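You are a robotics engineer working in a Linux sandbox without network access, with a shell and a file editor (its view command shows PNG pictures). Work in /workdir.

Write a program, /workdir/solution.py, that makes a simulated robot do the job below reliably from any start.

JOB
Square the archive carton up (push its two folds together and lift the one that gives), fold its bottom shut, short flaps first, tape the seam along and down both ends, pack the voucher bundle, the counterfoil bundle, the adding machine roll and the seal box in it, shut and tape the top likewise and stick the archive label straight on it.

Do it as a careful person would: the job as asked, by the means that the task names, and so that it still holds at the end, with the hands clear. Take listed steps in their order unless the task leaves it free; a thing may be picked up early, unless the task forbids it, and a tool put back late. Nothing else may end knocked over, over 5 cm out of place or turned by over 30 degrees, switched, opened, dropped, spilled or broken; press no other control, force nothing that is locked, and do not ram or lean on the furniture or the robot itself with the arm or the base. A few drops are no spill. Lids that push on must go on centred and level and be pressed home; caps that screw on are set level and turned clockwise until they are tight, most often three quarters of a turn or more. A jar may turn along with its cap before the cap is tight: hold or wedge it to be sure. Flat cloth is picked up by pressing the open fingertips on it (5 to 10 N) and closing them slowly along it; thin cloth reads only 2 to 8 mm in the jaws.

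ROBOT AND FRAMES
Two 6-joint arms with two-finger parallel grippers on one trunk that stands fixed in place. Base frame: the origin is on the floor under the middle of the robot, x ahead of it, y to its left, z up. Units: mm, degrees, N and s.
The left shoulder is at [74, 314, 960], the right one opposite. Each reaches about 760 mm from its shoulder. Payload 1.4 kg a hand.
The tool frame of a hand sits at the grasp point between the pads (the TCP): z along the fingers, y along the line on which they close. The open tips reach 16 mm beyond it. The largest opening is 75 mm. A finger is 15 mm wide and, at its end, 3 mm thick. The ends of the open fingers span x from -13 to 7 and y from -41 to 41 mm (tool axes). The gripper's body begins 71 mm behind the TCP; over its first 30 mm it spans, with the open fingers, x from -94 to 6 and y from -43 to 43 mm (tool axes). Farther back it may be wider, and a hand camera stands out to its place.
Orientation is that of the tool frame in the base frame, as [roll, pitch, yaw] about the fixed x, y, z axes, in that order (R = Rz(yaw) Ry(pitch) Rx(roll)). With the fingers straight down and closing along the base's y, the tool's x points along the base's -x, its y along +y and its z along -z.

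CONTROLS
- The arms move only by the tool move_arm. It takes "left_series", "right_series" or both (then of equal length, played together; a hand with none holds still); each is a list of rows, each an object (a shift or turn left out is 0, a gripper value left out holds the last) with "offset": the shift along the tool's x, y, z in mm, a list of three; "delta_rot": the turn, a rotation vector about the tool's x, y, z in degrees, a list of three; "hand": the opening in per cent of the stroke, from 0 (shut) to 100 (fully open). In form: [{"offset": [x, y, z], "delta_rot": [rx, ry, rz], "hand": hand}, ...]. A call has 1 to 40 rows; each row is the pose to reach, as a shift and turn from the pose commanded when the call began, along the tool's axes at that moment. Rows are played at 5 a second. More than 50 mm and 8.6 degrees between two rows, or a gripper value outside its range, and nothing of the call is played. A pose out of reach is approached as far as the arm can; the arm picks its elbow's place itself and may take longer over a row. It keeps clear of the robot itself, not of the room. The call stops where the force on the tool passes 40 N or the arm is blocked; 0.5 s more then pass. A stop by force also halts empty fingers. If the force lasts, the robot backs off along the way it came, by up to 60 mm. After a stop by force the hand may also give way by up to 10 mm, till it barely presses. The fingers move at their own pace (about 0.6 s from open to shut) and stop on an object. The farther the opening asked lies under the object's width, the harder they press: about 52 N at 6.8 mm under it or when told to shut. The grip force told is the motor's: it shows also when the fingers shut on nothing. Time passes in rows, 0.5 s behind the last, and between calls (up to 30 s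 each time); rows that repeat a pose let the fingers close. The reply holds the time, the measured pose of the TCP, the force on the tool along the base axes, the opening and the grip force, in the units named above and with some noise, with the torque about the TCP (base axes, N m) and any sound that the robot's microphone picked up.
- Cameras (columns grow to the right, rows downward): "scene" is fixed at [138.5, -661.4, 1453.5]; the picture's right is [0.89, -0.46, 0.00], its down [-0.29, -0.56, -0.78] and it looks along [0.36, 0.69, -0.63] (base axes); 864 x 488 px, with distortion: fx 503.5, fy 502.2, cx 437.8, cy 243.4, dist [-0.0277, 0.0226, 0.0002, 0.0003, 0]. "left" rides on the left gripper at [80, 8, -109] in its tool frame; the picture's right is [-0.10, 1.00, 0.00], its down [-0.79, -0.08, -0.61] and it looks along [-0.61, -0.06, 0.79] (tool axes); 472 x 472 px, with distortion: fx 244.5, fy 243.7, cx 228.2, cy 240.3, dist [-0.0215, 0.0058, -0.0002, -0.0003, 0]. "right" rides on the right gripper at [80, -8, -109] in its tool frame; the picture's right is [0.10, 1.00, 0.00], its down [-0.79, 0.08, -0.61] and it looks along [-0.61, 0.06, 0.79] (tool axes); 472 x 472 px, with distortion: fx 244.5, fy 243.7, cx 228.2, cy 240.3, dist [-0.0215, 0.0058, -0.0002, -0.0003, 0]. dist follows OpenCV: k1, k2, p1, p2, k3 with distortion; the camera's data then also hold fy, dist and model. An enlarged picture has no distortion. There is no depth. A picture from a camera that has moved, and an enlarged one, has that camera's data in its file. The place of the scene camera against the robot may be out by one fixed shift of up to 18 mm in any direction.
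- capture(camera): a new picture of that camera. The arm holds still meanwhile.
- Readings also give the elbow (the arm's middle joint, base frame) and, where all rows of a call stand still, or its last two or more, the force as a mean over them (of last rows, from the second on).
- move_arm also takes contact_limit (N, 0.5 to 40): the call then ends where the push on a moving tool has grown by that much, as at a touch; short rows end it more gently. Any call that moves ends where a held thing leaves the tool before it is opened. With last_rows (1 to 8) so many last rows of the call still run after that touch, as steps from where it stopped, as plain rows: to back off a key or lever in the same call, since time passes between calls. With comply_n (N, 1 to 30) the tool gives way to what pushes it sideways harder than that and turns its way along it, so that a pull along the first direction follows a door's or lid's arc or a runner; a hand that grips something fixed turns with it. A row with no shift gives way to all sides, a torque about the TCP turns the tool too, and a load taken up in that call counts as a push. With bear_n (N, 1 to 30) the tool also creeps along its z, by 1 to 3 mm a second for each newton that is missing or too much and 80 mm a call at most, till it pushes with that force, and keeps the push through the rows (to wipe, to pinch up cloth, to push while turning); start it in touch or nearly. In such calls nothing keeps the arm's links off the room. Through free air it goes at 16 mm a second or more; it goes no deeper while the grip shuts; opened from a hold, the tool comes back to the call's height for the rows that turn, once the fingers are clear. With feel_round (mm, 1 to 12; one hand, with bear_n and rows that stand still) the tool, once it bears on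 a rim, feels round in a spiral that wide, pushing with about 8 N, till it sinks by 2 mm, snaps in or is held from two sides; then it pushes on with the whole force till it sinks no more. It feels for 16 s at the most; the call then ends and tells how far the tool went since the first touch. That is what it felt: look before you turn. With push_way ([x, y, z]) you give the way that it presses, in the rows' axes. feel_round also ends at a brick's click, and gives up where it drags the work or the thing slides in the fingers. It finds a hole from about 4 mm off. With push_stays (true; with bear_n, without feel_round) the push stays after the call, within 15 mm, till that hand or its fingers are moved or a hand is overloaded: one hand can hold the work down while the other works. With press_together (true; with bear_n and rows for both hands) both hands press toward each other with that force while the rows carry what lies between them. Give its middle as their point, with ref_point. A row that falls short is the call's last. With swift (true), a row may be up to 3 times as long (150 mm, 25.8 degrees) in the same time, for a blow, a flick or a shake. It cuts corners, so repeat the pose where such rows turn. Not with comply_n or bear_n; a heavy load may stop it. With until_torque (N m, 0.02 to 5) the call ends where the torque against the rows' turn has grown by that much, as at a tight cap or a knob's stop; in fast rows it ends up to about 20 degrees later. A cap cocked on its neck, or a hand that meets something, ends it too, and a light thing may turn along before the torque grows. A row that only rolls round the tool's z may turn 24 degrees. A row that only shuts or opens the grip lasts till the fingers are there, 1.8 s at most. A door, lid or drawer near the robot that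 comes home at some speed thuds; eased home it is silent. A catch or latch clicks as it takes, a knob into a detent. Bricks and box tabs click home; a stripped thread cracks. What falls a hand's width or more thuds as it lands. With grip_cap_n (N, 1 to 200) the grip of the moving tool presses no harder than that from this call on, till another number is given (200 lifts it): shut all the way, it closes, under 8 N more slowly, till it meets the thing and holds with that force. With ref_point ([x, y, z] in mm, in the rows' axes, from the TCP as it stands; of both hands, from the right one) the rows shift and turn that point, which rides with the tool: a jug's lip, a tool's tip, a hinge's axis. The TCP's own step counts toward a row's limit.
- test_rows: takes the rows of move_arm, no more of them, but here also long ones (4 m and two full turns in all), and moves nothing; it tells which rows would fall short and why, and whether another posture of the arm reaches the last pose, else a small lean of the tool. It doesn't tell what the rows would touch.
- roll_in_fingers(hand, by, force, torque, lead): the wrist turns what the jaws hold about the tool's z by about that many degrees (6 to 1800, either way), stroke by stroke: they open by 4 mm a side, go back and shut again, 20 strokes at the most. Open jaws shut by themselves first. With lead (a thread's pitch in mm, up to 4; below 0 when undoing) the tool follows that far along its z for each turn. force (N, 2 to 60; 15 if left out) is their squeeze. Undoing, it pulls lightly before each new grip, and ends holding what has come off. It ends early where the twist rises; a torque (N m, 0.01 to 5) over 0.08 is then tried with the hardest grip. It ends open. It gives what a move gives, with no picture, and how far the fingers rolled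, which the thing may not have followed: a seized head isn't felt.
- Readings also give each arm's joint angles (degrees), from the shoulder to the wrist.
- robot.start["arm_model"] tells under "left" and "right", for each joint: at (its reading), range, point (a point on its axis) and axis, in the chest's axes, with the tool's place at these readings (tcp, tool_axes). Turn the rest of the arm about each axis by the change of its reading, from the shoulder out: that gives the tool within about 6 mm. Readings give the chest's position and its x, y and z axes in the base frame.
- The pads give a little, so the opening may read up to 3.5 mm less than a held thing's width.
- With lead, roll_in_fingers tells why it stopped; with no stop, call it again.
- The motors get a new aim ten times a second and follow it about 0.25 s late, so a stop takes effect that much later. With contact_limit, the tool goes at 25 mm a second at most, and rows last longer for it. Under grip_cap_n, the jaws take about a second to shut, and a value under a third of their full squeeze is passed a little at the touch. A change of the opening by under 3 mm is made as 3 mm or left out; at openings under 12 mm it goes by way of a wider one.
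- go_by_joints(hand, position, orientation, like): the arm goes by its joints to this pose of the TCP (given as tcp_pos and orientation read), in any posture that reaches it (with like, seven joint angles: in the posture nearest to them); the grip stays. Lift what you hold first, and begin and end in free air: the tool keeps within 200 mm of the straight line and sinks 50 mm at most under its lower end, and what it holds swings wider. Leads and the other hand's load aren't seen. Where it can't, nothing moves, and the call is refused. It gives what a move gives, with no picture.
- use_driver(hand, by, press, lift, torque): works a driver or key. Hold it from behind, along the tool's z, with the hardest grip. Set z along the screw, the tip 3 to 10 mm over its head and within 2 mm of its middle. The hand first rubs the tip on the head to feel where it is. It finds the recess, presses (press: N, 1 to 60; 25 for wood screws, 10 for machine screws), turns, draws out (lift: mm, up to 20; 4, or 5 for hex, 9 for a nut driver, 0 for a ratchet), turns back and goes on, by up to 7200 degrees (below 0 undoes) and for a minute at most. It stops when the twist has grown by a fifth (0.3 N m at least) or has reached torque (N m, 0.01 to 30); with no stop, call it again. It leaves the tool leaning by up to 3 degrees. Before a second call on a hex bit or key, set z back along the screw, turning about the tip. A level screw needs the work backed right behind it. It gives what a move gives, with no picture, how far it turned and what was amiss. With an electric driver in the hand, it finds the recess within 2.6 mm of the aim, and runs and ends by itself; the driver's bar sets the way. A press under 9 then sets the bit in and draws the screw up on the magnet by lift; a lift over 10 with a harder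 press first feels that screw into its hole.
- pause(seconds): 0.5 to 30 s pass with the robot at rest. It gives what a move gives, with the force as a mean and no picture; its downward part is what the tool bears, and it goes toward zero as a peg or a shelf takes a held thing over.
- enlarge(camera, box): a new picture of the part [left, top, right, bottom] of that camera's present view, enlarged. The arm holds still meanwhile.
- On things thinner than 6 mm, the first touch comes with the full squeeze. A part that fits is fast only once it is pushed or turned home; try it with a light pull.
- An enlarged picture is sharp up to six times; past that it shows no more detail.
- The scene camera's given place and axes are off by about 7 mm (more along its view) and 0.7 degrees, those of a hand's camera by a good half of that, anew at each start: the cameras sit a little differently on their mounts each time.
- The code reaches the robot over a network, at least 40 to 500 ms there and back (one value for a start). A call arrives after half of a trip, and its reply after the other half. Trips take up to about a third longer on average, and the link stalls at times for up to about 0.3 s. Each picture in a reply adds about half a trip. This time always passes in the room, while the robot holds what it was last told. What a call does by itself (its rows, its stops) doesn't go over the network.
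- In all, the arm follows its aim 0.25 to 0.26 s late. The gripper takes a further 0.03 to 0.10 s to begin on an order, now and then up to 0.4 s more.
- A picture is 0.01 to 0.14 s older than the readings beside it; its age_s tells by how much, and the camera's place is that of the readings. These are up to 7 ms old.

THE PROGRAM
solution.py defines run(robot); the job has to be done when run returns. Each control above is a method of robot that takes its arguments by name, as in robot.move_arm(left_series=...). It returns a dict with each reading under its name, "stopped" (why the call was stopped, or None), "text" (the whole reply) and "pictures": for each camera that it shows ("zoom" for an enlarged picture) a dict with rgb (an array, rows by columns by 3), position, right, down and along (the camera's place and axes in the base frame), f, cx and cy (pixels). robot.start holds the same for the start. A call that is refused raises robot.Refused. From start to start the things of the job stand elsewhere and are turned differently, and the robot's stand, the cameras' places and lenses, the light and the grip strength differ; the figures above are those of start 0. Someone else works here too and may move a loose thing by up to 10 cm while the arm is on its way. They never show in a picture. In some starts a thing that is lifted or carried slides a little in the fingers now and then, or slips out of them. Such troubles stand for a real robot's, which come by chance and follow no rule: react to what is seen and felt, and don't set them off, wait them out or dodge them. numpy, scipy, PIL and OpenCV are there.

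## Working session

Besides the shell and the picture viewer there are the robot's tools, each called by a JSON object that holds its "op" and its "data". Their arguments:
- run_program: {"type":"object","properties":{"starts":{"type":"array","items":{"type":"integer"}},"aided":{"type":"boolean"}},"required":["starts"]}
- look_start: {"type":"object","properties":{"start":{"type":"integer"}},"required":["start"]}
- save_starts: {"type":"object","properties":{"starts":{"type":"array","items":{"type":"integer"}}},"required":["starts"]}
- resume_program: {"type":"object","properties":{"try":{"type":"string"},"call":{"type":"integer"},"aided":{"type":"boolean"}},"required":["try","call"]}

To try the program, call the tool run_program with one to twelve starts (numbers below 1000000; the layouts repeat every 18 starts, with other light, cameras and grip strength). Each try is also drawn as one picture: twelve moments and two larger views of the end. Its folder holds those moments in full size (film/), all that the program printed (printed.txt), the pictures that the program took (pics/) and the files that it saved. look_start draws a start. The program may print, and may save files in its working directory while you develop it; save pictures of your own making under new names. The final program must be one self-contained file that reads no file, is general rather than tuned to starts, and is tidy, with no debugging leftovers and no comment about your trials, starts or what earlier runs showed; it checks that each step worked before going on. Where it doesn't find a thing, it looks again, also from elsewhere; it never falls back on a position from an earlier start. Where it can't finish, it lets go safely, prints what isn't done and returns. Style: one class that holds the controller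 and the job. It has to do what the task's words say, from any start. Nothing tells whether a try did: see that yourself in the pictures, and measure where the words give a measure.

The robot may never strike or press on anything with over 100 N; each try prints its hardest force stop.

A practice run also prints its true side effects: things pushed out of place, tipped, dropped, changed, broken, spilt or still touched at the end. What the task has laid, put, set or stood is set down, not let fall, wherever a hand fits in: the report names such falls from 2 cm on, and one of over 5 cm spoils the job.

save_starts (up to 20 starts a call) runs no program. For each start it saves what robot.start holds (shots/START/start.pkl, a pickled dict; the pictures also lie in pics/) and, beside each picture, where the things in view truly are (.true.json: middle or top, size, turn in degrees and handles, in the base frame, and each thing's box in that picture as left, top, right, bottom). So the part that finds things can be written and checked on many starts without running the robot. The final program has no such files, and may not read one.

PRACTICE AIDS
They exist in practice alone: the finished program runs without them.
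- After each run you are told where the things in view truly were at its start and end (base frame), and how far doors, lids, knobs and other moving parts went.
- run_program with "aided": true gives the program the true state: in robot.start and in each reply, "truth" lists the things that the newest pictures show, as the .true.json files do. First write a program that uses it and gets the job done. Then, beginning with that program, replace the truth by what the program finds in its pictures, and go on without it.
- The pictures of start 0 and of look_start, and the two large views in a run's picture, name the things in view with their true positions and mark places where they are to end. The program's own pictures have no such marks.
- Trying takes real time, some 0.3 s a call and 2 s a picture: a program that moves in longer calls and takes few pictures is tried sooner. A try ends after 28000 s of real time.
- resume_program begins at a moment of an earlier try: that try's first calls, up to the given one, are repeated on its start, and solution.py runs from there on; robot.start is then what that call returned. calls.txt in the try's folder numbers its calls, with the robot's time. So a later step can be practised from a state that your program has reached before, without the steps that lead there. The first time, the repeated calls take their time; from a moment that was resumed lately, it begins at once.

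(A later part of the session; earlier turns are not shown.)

View /workdir/sheet.png

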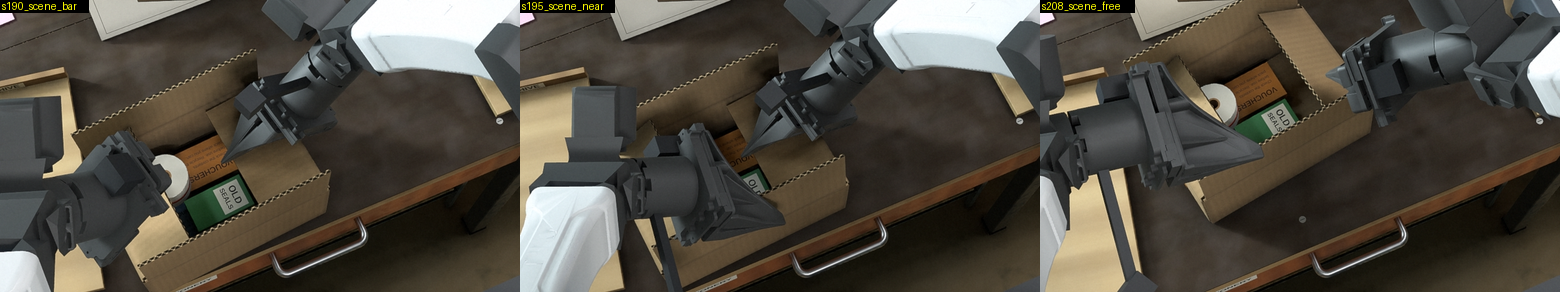

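```bash
cd /workdir; ls; wc -l dev/*.py solution.py; cat solution.py
```

```text
all_scenes.png
dev
pics
runs
sheet.png
shots
solution.py
start0
   33 dev/ba.py
   50 dev/ba2.py
  220 dev/base.py
   32 dev/cal.py
   18 dev/cal2.py
   37 dev/cal3.py
    8 dev/dry.py
   81 dev/kin.py
   24 dev/opt.py
   49 dev/sfm.py
   14 dev/sheet.py
  207 dev/steps.py
   12 dev/table.py
   75 dev/vis.py
   10 solution.py
  870 total
import sys
sys.path.insert(0,'/workdir/dev')
from steps import *
RES=('065_start16',180)
def run(robot):
    c=Ctl(robot,RES)
    try:
        del c.boxes['goods']
        topfold(c,V(402,-12,0))
    finally: c.close()
```

```bash
cd /workdir; cat dev/kin.py dev/base.py
```

```text
import numpy as np, cv2
from scipy.spatial.transform import Rotation as Rot
def rpy(o): return Rot.from_euler('xyz',o,degrees=True).as_matrix()
def rv(v): return cv2.Rodrigues(np.radians(np.asarray(v,float)))[0]
def logr(R):
    v=np.array([R[2,1]-R[1,2],R[0,2]-R[2,0],R[1,0]-R[0,1]])/2; s=np.linalg.norm(v); c=(np.trace(R)-1)/2
    if c<-0.99: return np.degrees(Rot.from_matrix(R).as_rotvec())
    return np.degrees(v*(np.arctan2(s,c)/s if s>1e-12 else 1))
def T(R,p):
    M=np.eye(4); M[:3,:3]=R; M[:3,3]=p; return M
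def inv(M):
    R=M[:3,:3].T; return T(R,-R@M[:3,3])
def cross(a,b): return np.array([a[1]*b[2]-a[2]*b[1],a[2]*b[0]-a[0]*b[2],a[0]*b[1]-a[1]*b[0]])
def small(v): return T(rv(v[:3]),v[3:])
FLEX=np.array([0,.06,.08,.3,.6,0])
class Arm:
    def __init__(s,start,side):
        m=start['arm_model'][side]; k=[0,1,3,4,5,6]
        C=np.array(start['chest position'])
        s.at=np.array(m['at'])[k]; s.rng=np.array(m['range'])[k]
        s.pt=np.array(m['point'])[k]+C; s.ax=np.array(m['axis'])[k]; s.ax/=np.linalg.norm(s.ax,axis=1)[:,None]
        R=np.array(m['tool_axes']).T; u,_,vt=np.linalg.svd(R)
        s.M=T(u@vt,np.array(m['tcp'])+C); s.off=np.zeros(6); s.mount=np.eye(4); s.base=np.zeros(3)
    def frames(s,q):
        G=np.eye(4); out=[]
        for i in range(6):
            R=rv(s.ax[i]*(q[i]-s.at[i])); G=G@T(R,s.pt[i]-R@s.pt[i]); out.append(G)
        return out
    def fk(s,q): return s.frames(q)[-1]@s.M
    def tau(a,q):
        G=a.frames(q); P=lambda i,p:G[i][:3,:3]@p+G[i][:3,3]
        ms=[(1,(a.pt[1]+a.pt[2])/2,1.5),(2,(a.pt[2]+a.pt[3])/2,1.0),(3,(a.pt[3]+a.pt[4])/2,.45),(4,a.pt[5],.4),(5,a.pt[5]+a.M[:3,2]*50,.7)]
        t=np.zeros(6); mom=np.zeros(3); mass=0
        for l,p,m in ms[::-1]:
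            mom=mom+m*P(l,p); mass+=m
            t[l]=cross((mom-mass*P(l,a.pt[l]))/1000,[0,0,-9.81])@(G[l][:3,:3]@a.ax[l])
        return t
    def bend(s,q): return s.off+FLEX*s.tau(q)
    def true(s,q,read): return T(np.eye(3),s.base)@s.fk(q+s.bend(q))@inv(s.fk(q))@read
    def ik(arm,M,q0=None,it=40):
        """motor angles for the true pose M"""
        q=np.array([0,30,70,60,90,0.] if q0 is None else q0,float); P=M[:3,3]-arm.base
        for k in range(it):
            if k<2 or k%3==0: b=arm.bend(q)
            G=arm.frames(q+b); F=G[-1]@arm.M
            e=np.r_[P-F[:3,3],np.radians(logr(M[:3,:3]@F[:3,:3].T))*200]
            if np.linalg.norm(e)<0.05: break
            J=np.zeros((6,6))
            for i in range(6):
                a=G[i][:3,:3]@arm.ax[i]; p=G[i][:3,:3]@arm.pt[i]+G[i][:3,3]
                J[:3,i]=cross(a,F[:3,3]-p); J[3:,i]=a*200
            dq=np.degrees(np.linalg.solve(J.T@J+4*np.eye(6),J.T@e)); dq*=min(1,25/np.abs(dq).max())
            q=np.clip(q+dq,arm.rng[:,0],arm.rng[:,1])
        return q,np.linalg.norm(e)
    def fkt(s,q): return T(np.eye(3),s.base)@s.fk(q+s.bend(q))
    def margin(s,q): return min((q-s.rng[:,0]).min(),(s.rng[:,1]-q).min())
    def jac(s,q,at=(0,0,0)):
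        G=s.frames(q); F=G[-1]@s.M; P=F[:3,:3]@np.array(at,float)+F[:3,3]; J=np.zeros((6,6))
        for i in range(6):
            a=G[i][:3,:3]@s.ax[i]; J[:3,i]=cross(a,P-G[i][:3,:3]@s.pt[i]-G[i][:3,3])/1000; J[3:,i]=a
        return J
    point=(0,0,12); weight=0; com=(0,0,0)
    def lean(s,q,F):
        """extra joint angles that carry the load and push with F"""
        t=s.jac(q,s.point)[:3].T@F
        if s.weight: t=t+s.jac(q,s.com)[2]*s.weight
        return GIVE*t
GIVE=np.degrees(1/np.array([80,80,80,12,10.5,10]))
FINGER=np.array([[2,0,11,4],[0,0,-2,7],[-2,0,-18,9],[-20,0,-16,7],[-4,0,-38,11],[-26,0,-38,11],[-46,0,-38,9],[-70,0,-54,11]],float)
PALM=np.array([[x,y,-77,17] for x in (-77,-43,-9) for y in (-28,0,28)]+[[-44,0,z,30] for z in (-110,-140,-170)]+[[84,0,-116,20],[55,0,-116,10],[30,0,-118,10],[5,0,-120,10]],float)
def balls(a,q,opening=0):
    G=a.frames(q+a.off); F=G[-1]@a.M; P=lambda i:G[i][:3,:3]@a.pt[i]+G[i][:3,3]
    B=np.vstack([FINGER+np.outer(s*(opening/2+FINGER[:,3]*.6),[0,1,0,0]) for s in (1,-1)]+[PALM]+([a.load] if len(a.load) else []))
    B[:,:3]=B[:,:3]@F[:3,:3].T+F[:3,3]
    fore=(P(3)-P(2))/252
    B=np.vstack([B,[[*P(4),40],[*(P(4)-40*G[4][:3,:3]@a.ax[4]),38],[*P(3),42]],np.c_[np.linspace(P(2)+50*cross(fore,G[2][:3,:3]@a.ax[2]),P(3),6)[:-1],[74,72,60,50,44]],np.c_[np.linspace(P(1),P(2),5)[1:],[48,46,52,70]]])
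    B[:,:3]+=a.base; return B
Arm.balls=balls; Arm.load=()
def room(B,box):
    M,half=box; d=np.abs((B[:,:3]-M[:3,3])@M[:3,:3])-half
    return np.linalg.norm(np.maximum(d,0),axis=1)+np.minimum(d.max(1),0)-B[:,3]
import numpy as np, pickle, os, sys, time, copy
from kin import *
from vis import *
np.set_printoptions(suppress=True,linewidth=170,precision=1)
SIDES=('left','right')
V=lambda *a: np.array(a,float)
def pose(p,z=(0,0,-1),x=(-1,0,0)):
    z=unit(z); x=np.asarray(x,float); x=unit(x-z*(x@z)); return T(np.c_[x,np.cross(z,x),z],np.asarray(p,float))
def tip(p,z=(0,0,-1),x=(-1,0,0),at=(0,0,16)):
    M=pose(p,z,x); M[:3,3]-=M[:3,:3]@np.array(at,float); return M
def shift(M,d):
    M=M.copy(); M[:3,3]+=d; return M
def local(M,d): return shift(M,M[:3,:3]@np.array(d,float))
def at(M,p): return np.asarray(p,float)@M[:3,:3].T+M[:3,3]
def turn(M,v,about=None):
    c=M[:3,3] if about is None else np.asarray(about,float); R=rv(np.asarray(v,float))
    return T(R,c-R@c)@M
def blend(A,B,t):
    return T(A[:3,:3]@rv(logr(A[:3,:3].T@B[:3,:3])*t),A[:3,3]*(1-t)+B[:3,3]*t)
def gap(A,B):
    return np.linalg.norm(A[:3,3]-B[:3,3]),np.linalg.norm(logr(A[:3,:3].T@B[:3,:3]))
def load(run): return pickle.load(open(f'/workdir/runs/{run}/shots.pkl','rb'))
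class Ctl:
    def __init__(s,robot,resume=None,cal=16):
        s.robot=robot; s.n=0; s.trim={h:np.zeros(6) for h in SIDES}; s.want={h:np.zeros(6) for h in SIDES}; s.logf=open('log.txt','w'); s.truth={}; s.shots=[]
        if resume:
            d=pickle.load(open(f'/workdir/runs/{resume[0]}/state.pkl','rb'))
            s.__dict__.update(d[resume[1]]); s.hist={k:v for k,v in d.items() if k<=resume[1]}
            s.take(robot.start)
        else:
            s.hist={}
            s.arm={h:Arm(robot.start,h) for h in SIDES}; s.scene=np.eye(4)
            if cal is not None:
                C=pickle.load(open(f'/workdir/dev/cal_{cal}.pkl','rb')); s.scene=C['scene']
                for h in SIDES: s.arm[h].__dict__.update(C[h])
            s.read={}; s.q={}; s.force={}; s.open={}; s.torque={}; s.pos={}; s.squeeze={}; s.aim={}; s.goal={}; s.qg={}; s.ff={}
            s.take(robot.start)
            for h in SIDES: s.sync(h)
    def sync(s,h): s.trim[h]=np.zeros(6); s.want[h]=np.zeros(6); s.ff[h]=np.zeros(3); s.qg[h]=s.arm[h].ik(s.pos[h],s.q[h])[0]; s.aim[h]=s.arm[h].fk(s.qg[h]); s.goal[h]=s.pos[h].copy()
    def log(s,*a):
        print(f'[{s.n} t={s.t:.0f}]',*a,file=s.logf,flush=True)
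    def save(s):
        s.hist[s.n]=copy.deepcopy({k:v for k,v in s.__dict__.items() if k not in('robot','logf','hist','shots')})
    def close(s):
        s.save(); pickle.dump(s.hist,open('state.pkl','wb')); pickle.dump(s.shots,open('shots.pkl','wb')); s.log('END')
    def take(s,r):
        for h in SIDES:
            if h+'_tcp_pos' in r:
                s.read[h]=T(rpy(r[h+'_orientation']),r[h+'_tcp_pos']); s.q[h]=np.array(r[h+'_joint angles'])[[0,1,3,4,5,6]]
                s.force[h]=np.array(r.get(h+'_mean force',r[h+'_wrist_force'])); s.open[h]=r[h+'_opening']; s.torque[h]=np.array(r[h+'_wrist_torque']); s.squeeze[h]=r[h+'_finger_force']
                s.pos[h]=s.arm[h].true(s.q[h],s.read[h])
        s.t=r.get('time',getattr(s,'t',0))
        for t in r.get('truth',[]): s.truth[t['name'].replace('archive carton ','')]=dict(t,n=s.n)
    def call(s,name,**kw):
        s.save()
        r=getattr(s.robot,name)(**kw); s.n+=1; s.take(r)
        extra=[l for l in r['text'].split('\n') if not l.startswith(('left_','right_','time','chest','left joints','right joints','taken')) and 'times; it has' not in l and not l.startswith('stops so far')]
        if r['stopped'] or extra: s.log(name,'STOP' if r['stopped'] else '',extra or r['stopped'])
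        return r
    def status(s,tag='',hs=SIDES):
        for h in ([hs] if isinstance(hs,str) else hs):
            s.log(tag,h[0],'p',s.pos[h][:3,3],'lag',s.goal[h][:3,3]-s.pos[h][:3,3],round(gap(s.goal[h],s.pos[h])[1],1),'F',s.force[h],'op',s.open[h],'q',s.q[h].round().astype(int))
    def shot(s,cam,box=None,tag=''):
        r=s.call('capture',camera=cam) if box is None else s.call('enlarge',camera=cam,box=[int(b) for b in box])
        p=dict(r['pictures'][cam if box is None else 'zoom']); p.update(cam=cam,n=s.n,tag=tag,read=copy.deepcopy(s.read),pos=copy.deepcopy(s.pos),q=copy.deepcopy(s.q),truth=r.get('truth'),open=dict(s.open))
        p['C']=camT(p)@s.scene if cam=='scene' else s.arm[cam].true(s.q[cam],camT(p))@s.arm[cam].mount
        s.shots.append(p)
        from PIL import Image
        Image.fromarray(p['rgb']).save(f's{s.n:03d}_{cam}{"_"+tag if tag else ""}.png')
        return p
    def zoom(s,X,r,tag=''):
        p=dict(s.scenecam()); u=proj(p,X)[0]; k=p['f']*r/np.linalg.norm(p['C'][:3,3]-X)
        return s.shot('scene',[max(0,u[0]-k),max(0,u[1]-k*.7),min(864,u[0]+k),min(488,u[1]+k*.7)],tag)
    def scenecam(s):
        if not hasattr(s,'sc'): s.sc={k:v for k,v in s.shot('scene').items() if k!='rgb'}
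        return s.sc
    def move(s,left=None,right=None,speed=200,spin=40,hand=None,hold=0,push=None,least=1,**kw):
        """left/right: a true pose or list of waypoints (same count for both)"""
        way={h:(list(w) if isinstance(w,list) else [w]) for h,w in zip(SIDES,(left,right)) if w is not None}
        n=max(len(w) for w in way.values())
        for w in way.values(): w+= [w[-1]]*(n-len(w))
        rows={h:[] for h in way}; last={h:s.goal[h] for h in way}
        for i in range(n):
            k=max(least,int(np.ceil(max(max(gap(last[h],way[h][i])[0]/min(speed/5,46),gap(last[h],way[h][i])[1]/min(spin/5,8)) for h in way)-1e-6)))
            for h in way:
                rows[h]+=[blend(last[h],way[h][i],(j+1)/k) for j in range(k)]; last[h]=way[h][i]
        for h in way: rows[h]+=[last[h]]*hold
        qs={}
        for h in way:
            q=s.qg[h]; qs[h]=[]; worst=0
            for M in rows[h]:
                q,e=s.arm[h].ik(M,q); qs[h].append(q); worst=max(worst,e)
            cl=min(s.clear(h,q,s.open[h],first=16) for q in qs[h])
            if cl[0]<6: s.log('NEAR',h,cl[1],round(cl[0]))
            if worst>2: raise RuntimeError(f'out of reach {h} {worst:.1f} {q.round()}')
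        N=len(rows[h]); ff={}; tr={}
        dm=999
        for i in range(N):
            A,B=[s.arm[k].balls(qs[k][i] if k in qs else s.qg[k],s.open[k]) for k in SIDES]
            dm=min(dm,(np.linalg.norm(A[:,None,:3]-B[None,:,:3],axis=2)-A[:,3:]-B[:,3]).min())
        if dm<6: s.log('NEAR hands',round(dm))
        for h in way:
            F0=s.ff[h]; F1=np.array(push[h],float) if push and h in push else (F0 if push is not False else np.zeros(3))
            ff[h]=[F0+(F1-F0)*min(1,(i+1)/max(1,N-hold)) for i in range(N)]
            if push is False: s.want[h]=np.zeros(6)
            tr[h]=[s.trim[h]+(s.want[h]-s.trim[h])*min(1,(i+1)/max(1,N-hold)) for i in range(N)]
        seq=[{h:(s.qg[h],s.ff[h],s.trim[h],s.aim[h]) for h in way}]
        cmd=lambda h,q,F,t:(q,F,t,s.arm[h].fk(q+s.arm[h].lean(q,F)+t))
        for i in range(N):
            A=seq[-1]; B={h:cmd(h,qs[h][i],ff[h][i],tr[h][i]) for h in way}
            k=int(np.ceil(max(max(np.array(gap(A[h][3],B[h][3]))/[47,8.1]) for h in way)+1e-9))
            seq+=[{h:cmd(h,*[u+(v-u)*j/k for u,v in zip(A[h][:3],B[h][:3])]) for h in way} for j in range(1,k)]+[B]
        seq=seq[1:]; N=len(seq); step=int(np.ceil(N/np.ceil(N/40)))
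        for a in range(0,N,step):
            arg={}
            for h in way:
                I=inv(s.aim[h]); ser=[]
                for S in seq[a:a+step]:
                    D=I@S[h][3]; row={'offset':D[:3,3].round(3).tolist(),'delta_rot':logr(D[:3,:3]).round(4).tolist()}
                    if hand and h in hand: row['hand']=float(hand[h])
                    ser.append(row)
                arg[h+'_series']=ser
            r=s.call('move_arm',**arg,**kw)
            for h in way:
                if r['stopped']: s.sync(h)
                else: s.qg[h],s.ff[h],s.trim[h],s.aim[h]=seq[a:a+step][-1][h]; s.goal[h]=s.arm[h].fkt(s.qg[h])
            if r['stopped']: break
        return r
    def firm(s,h,n=None,gain=.8):
        a=s.arm[h]; e=s.qg[h]-s.q[h]
        if n is not None:
            j=np.asarray(n,float)@a.jac(s.q[h],a.point)[:3]; e=e-GIVE*j*(j@e)/(j@(GIVE*j))
        s.want[h]=np.clip(s.trim[h]+gain*e,-GIVE*[8,8,8,2,2,2],GIVE*[8,8,8,2,2,2])
    def jpath(s,h,M,n=6,frm=None):
        a=s.arm[h]; q0=s.qg[h] if frm is None else a.ik(frm,s.qg[h])[0]; q1,e=a.ik(M,q0)
        if e>1: q1,e=a.ik(M)
        if e>1: raise RuntimeError(f'unreachable {h} {M[:3,3]} {e:.1f} {q1.round()}')
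        return [a.fkt(q0+(q1-q0)*(i+1)/n) for i in range(n)]
    def box(s,name,c,size,yaw=0): s.__dict__.setdefault('boxes',{})[name]=(T(rv([0,0,yaw]),V(*c)),V(*size)/2)
    def clear(s,h,q,op,other=None,first=0):
        B=s.arm[h].balls(q,op)[first:]; d={k:room(B,b).min() for k,b in getattr(s,'boxes',{}).items()}
        if other is not None: d['arm']=(np.linalg.norm(B[:,None,:3]-other[None,:,:3],axis=2)-B[:,3:]-other[:,3]).min()
        k=min(d,key=d.get,default=None); return (d[k],k) if k else (999,'')
    def solve(s,h,M):
        a=s.arm[h]
        for q0 in (s.qg[h],None,[0,40,90,0,90,90],[0,40,90,0,90,-90]):
            q,e=a.ik(M,q0)
            if e<1: return q
        raise RuntimeError(f'unreachable {h} {M[:3,3]} {e:.1f} {q.round()}')
    def route(s,h,q1,op,other,want=18):
        a=s.arm[h]; q0=s.qg[h]; rng=np.random.default_rng(0); c0,c1=s.clear(h,q0,op,other)[0],s.clear(h,q1,op,other)[0]
        P0,P1=a.fkt(q0),a.fkt(q1)
        def ok(way):
            for u,v in zip(way,way[1:]):
                n=int(np.abs(v-u).max()/3)+2
                for q in np.linspace(u,v,n)[1:]:
                    need=min(want,c0-1+np.abs(q-q0).max()*.5,c1-1+np.abs(q-q1).max()*.5)
                    if s.clear(h,q,op,other)[0]<need: return False
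            return True
        def cands():
            yield []
            for d in (40,80,130,190):
                ups=[a.ik(shift(P,(-d*.2,0,d)),q)[0] for P,q in ((P0,q0),(P1,q1))]; backs=[a.ik(local(P,(0,0,-d*.6)),q)[0] for P,q in ((P0,q0),(P1,q1))]
                yield ups[:1]; yield ups[1:]; yield ups; yield [backs[0],ups[1]]; yield [ups[0],backs[1]]; yield backs
            for i in range(300):
                yield [np.clip(q+rng.normal(0,1,6)*[15,25,25,25,20,15]*rng.uniform(.3,1.5),a.rng[:,0]+3,a.rng[:,1]-3) for q in (q0,q1)]
        for via in cands():
            if ok([q0,*via,q1]): return [q0,*via,q1]
        raise RuntimeError(f'no route {h} {c0:.0f} {c1:.0f} {s.clear(h,q0,op,other)} {s.clear(h,q1,op,other)}')
    def go(s,left=None,right=None,**kw):
        way={}; end={h:s.qg[h] if M is None else s.solve(h,M) for h,M in zip(SIDES,(left,right))}
        for h,o,M in (('left','right',left),('right','left',right)):
            if M is None: continue
            other=np.vstack([s.arm[o].balls(q,s.open[o]) for q in ((s.qg[o],) if left is None or right is None else (end[o],))])
            R=np.array(s.route(h,end[h],max(s.open[h],kw.get('hand',{}).get(h,0)*.75),other))
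            L=np.r_[0,np.cumsum(np.abs(np.diff(R,axis=0)).max(1)+1e-6)]
            way[h]=[s.arm[h].fkt(V(*[np.interp(t,L,r) for r in R.T])) for t in np.linspace(0,L[-1],13)[1:]]
        return s.move(**way,**kw)
    def settle(s,*hs):
        g={h:s.goal[h].copy() for h in hs}
        for h in hs: s.sync(h)
        s.move(**g)
    def grip(s,h,v,**kw):
        return s.call('move_arm',**{h+'_series':[{'hand':float(v)}]},**kw)
    def angles(s,tag=''):
        t=s.truth.get('archive carton',{})
        s.log(tag,'carton',t.get('centre'),t.get('yaw'),t.get('tilt'),t.get('n'),' '.join(k.replace(' flap','').replace(' bottom','B').replace(' top','T').replace(' wall','W')+'=%d'%v['now']+('' if v['n']==s.n else '?') for k,v in sorted(s.truth.items()) if 'now' in v and 'drawer' not in k))
    def now(s,k): return s.truth.get(k,{}).get('now',0)
    def look(s,X,cam,up,h):
        """tool pose which puts the hand camera at cam, with X in the upper middle of its picture"""
        z=unit(np.asarray(X,float)-cam); x=np.asarray(up,float); x=unit(x-z*(x@z))
        M=pose((0,0,0),z,x)@T(rv([0,14,0]),np.zeros(3)); M[:3,3]=cam-M[:3,:3]@V(80,0,-109); return M

class Fake:
    """dry run: perfect arms, blank pictures"""
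    def __init__(s,start=16,resume=None):
        s.start=pickle.load(open(f'/workdir/shots/{start}/start.pkl','rb')); s.pics=s.start['pictures']; s.arm={h:Arm(s.start,h) for h in SIDES}
        s.q={h:s.arm[h].at.copy() for h in SIDES}; s.op={h:75 for h in SIDES}; s.t=0
        if resume:
            d=pickle.load(open(f'/workdir/runs/{resume[0]}/state.pkl','rb'))[resume[1]]; s.q=dict(d['qg']); s.op=dict(d['open']); s.start=s.rep()
    def rep(s):
        r={'stopped':None,'text':'time','time':s.t,'pictures':{}}
        for h in SIDES:
            M=s.arm[h].fk(s.q[h]); q=s.q[h]
            r.update({h+'_tcp_pos':M[:3,3],h+'_orientation':Rot.from_matrix(M[:3,:3]).as_euler('xyz',degrees=True),h+'_joint angles':np.insert(q,2,0),h+'_wrist_force':[0,0,0],h+'_wrist_torque':[0,0,0],h+'_opening':s.op[h],h+'_finger_force':0})
        return r
    def move_arm(s,**kw):
        for h in SIDES:
            if h+'_series' in kw:
                a=s.arm[h]; M0=a.fk(s.q[h]); a.bend=lambda q:np.zeros(6)
                prev=M0
                for row in kw[h+'_series']:
                    cur=M0@T(rv(row.get('delta_rot',[0,0,0])),row.get('offset',[0,0,0])); g=gap(prev,cur); prev=cur; assert g[0]<=50 and g[1]<=8.6,g
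                    s.q[h]=a.ik(M0@T(rv(row.get('delta_rot',[0,0,0])),row.get('offset',[0,0,0])),s.q[h])[0]; s.op[h]=row.get('hand',s.op[h]/.75)*.75
                n=len(kw[h+'_series'])
        s.t+=n/5+.8
        return s.rep()
    def pause(s,**k): return s.rep()
    def capture(s,camera): return {'stopped':None,'text':'taken','pictures':{camera:s.pics[camera]}}
    def enlarge(s,camera,box): return {'stopped':None,'text':'taken','pictures':{'zoom':s.pics[camera]}}
```

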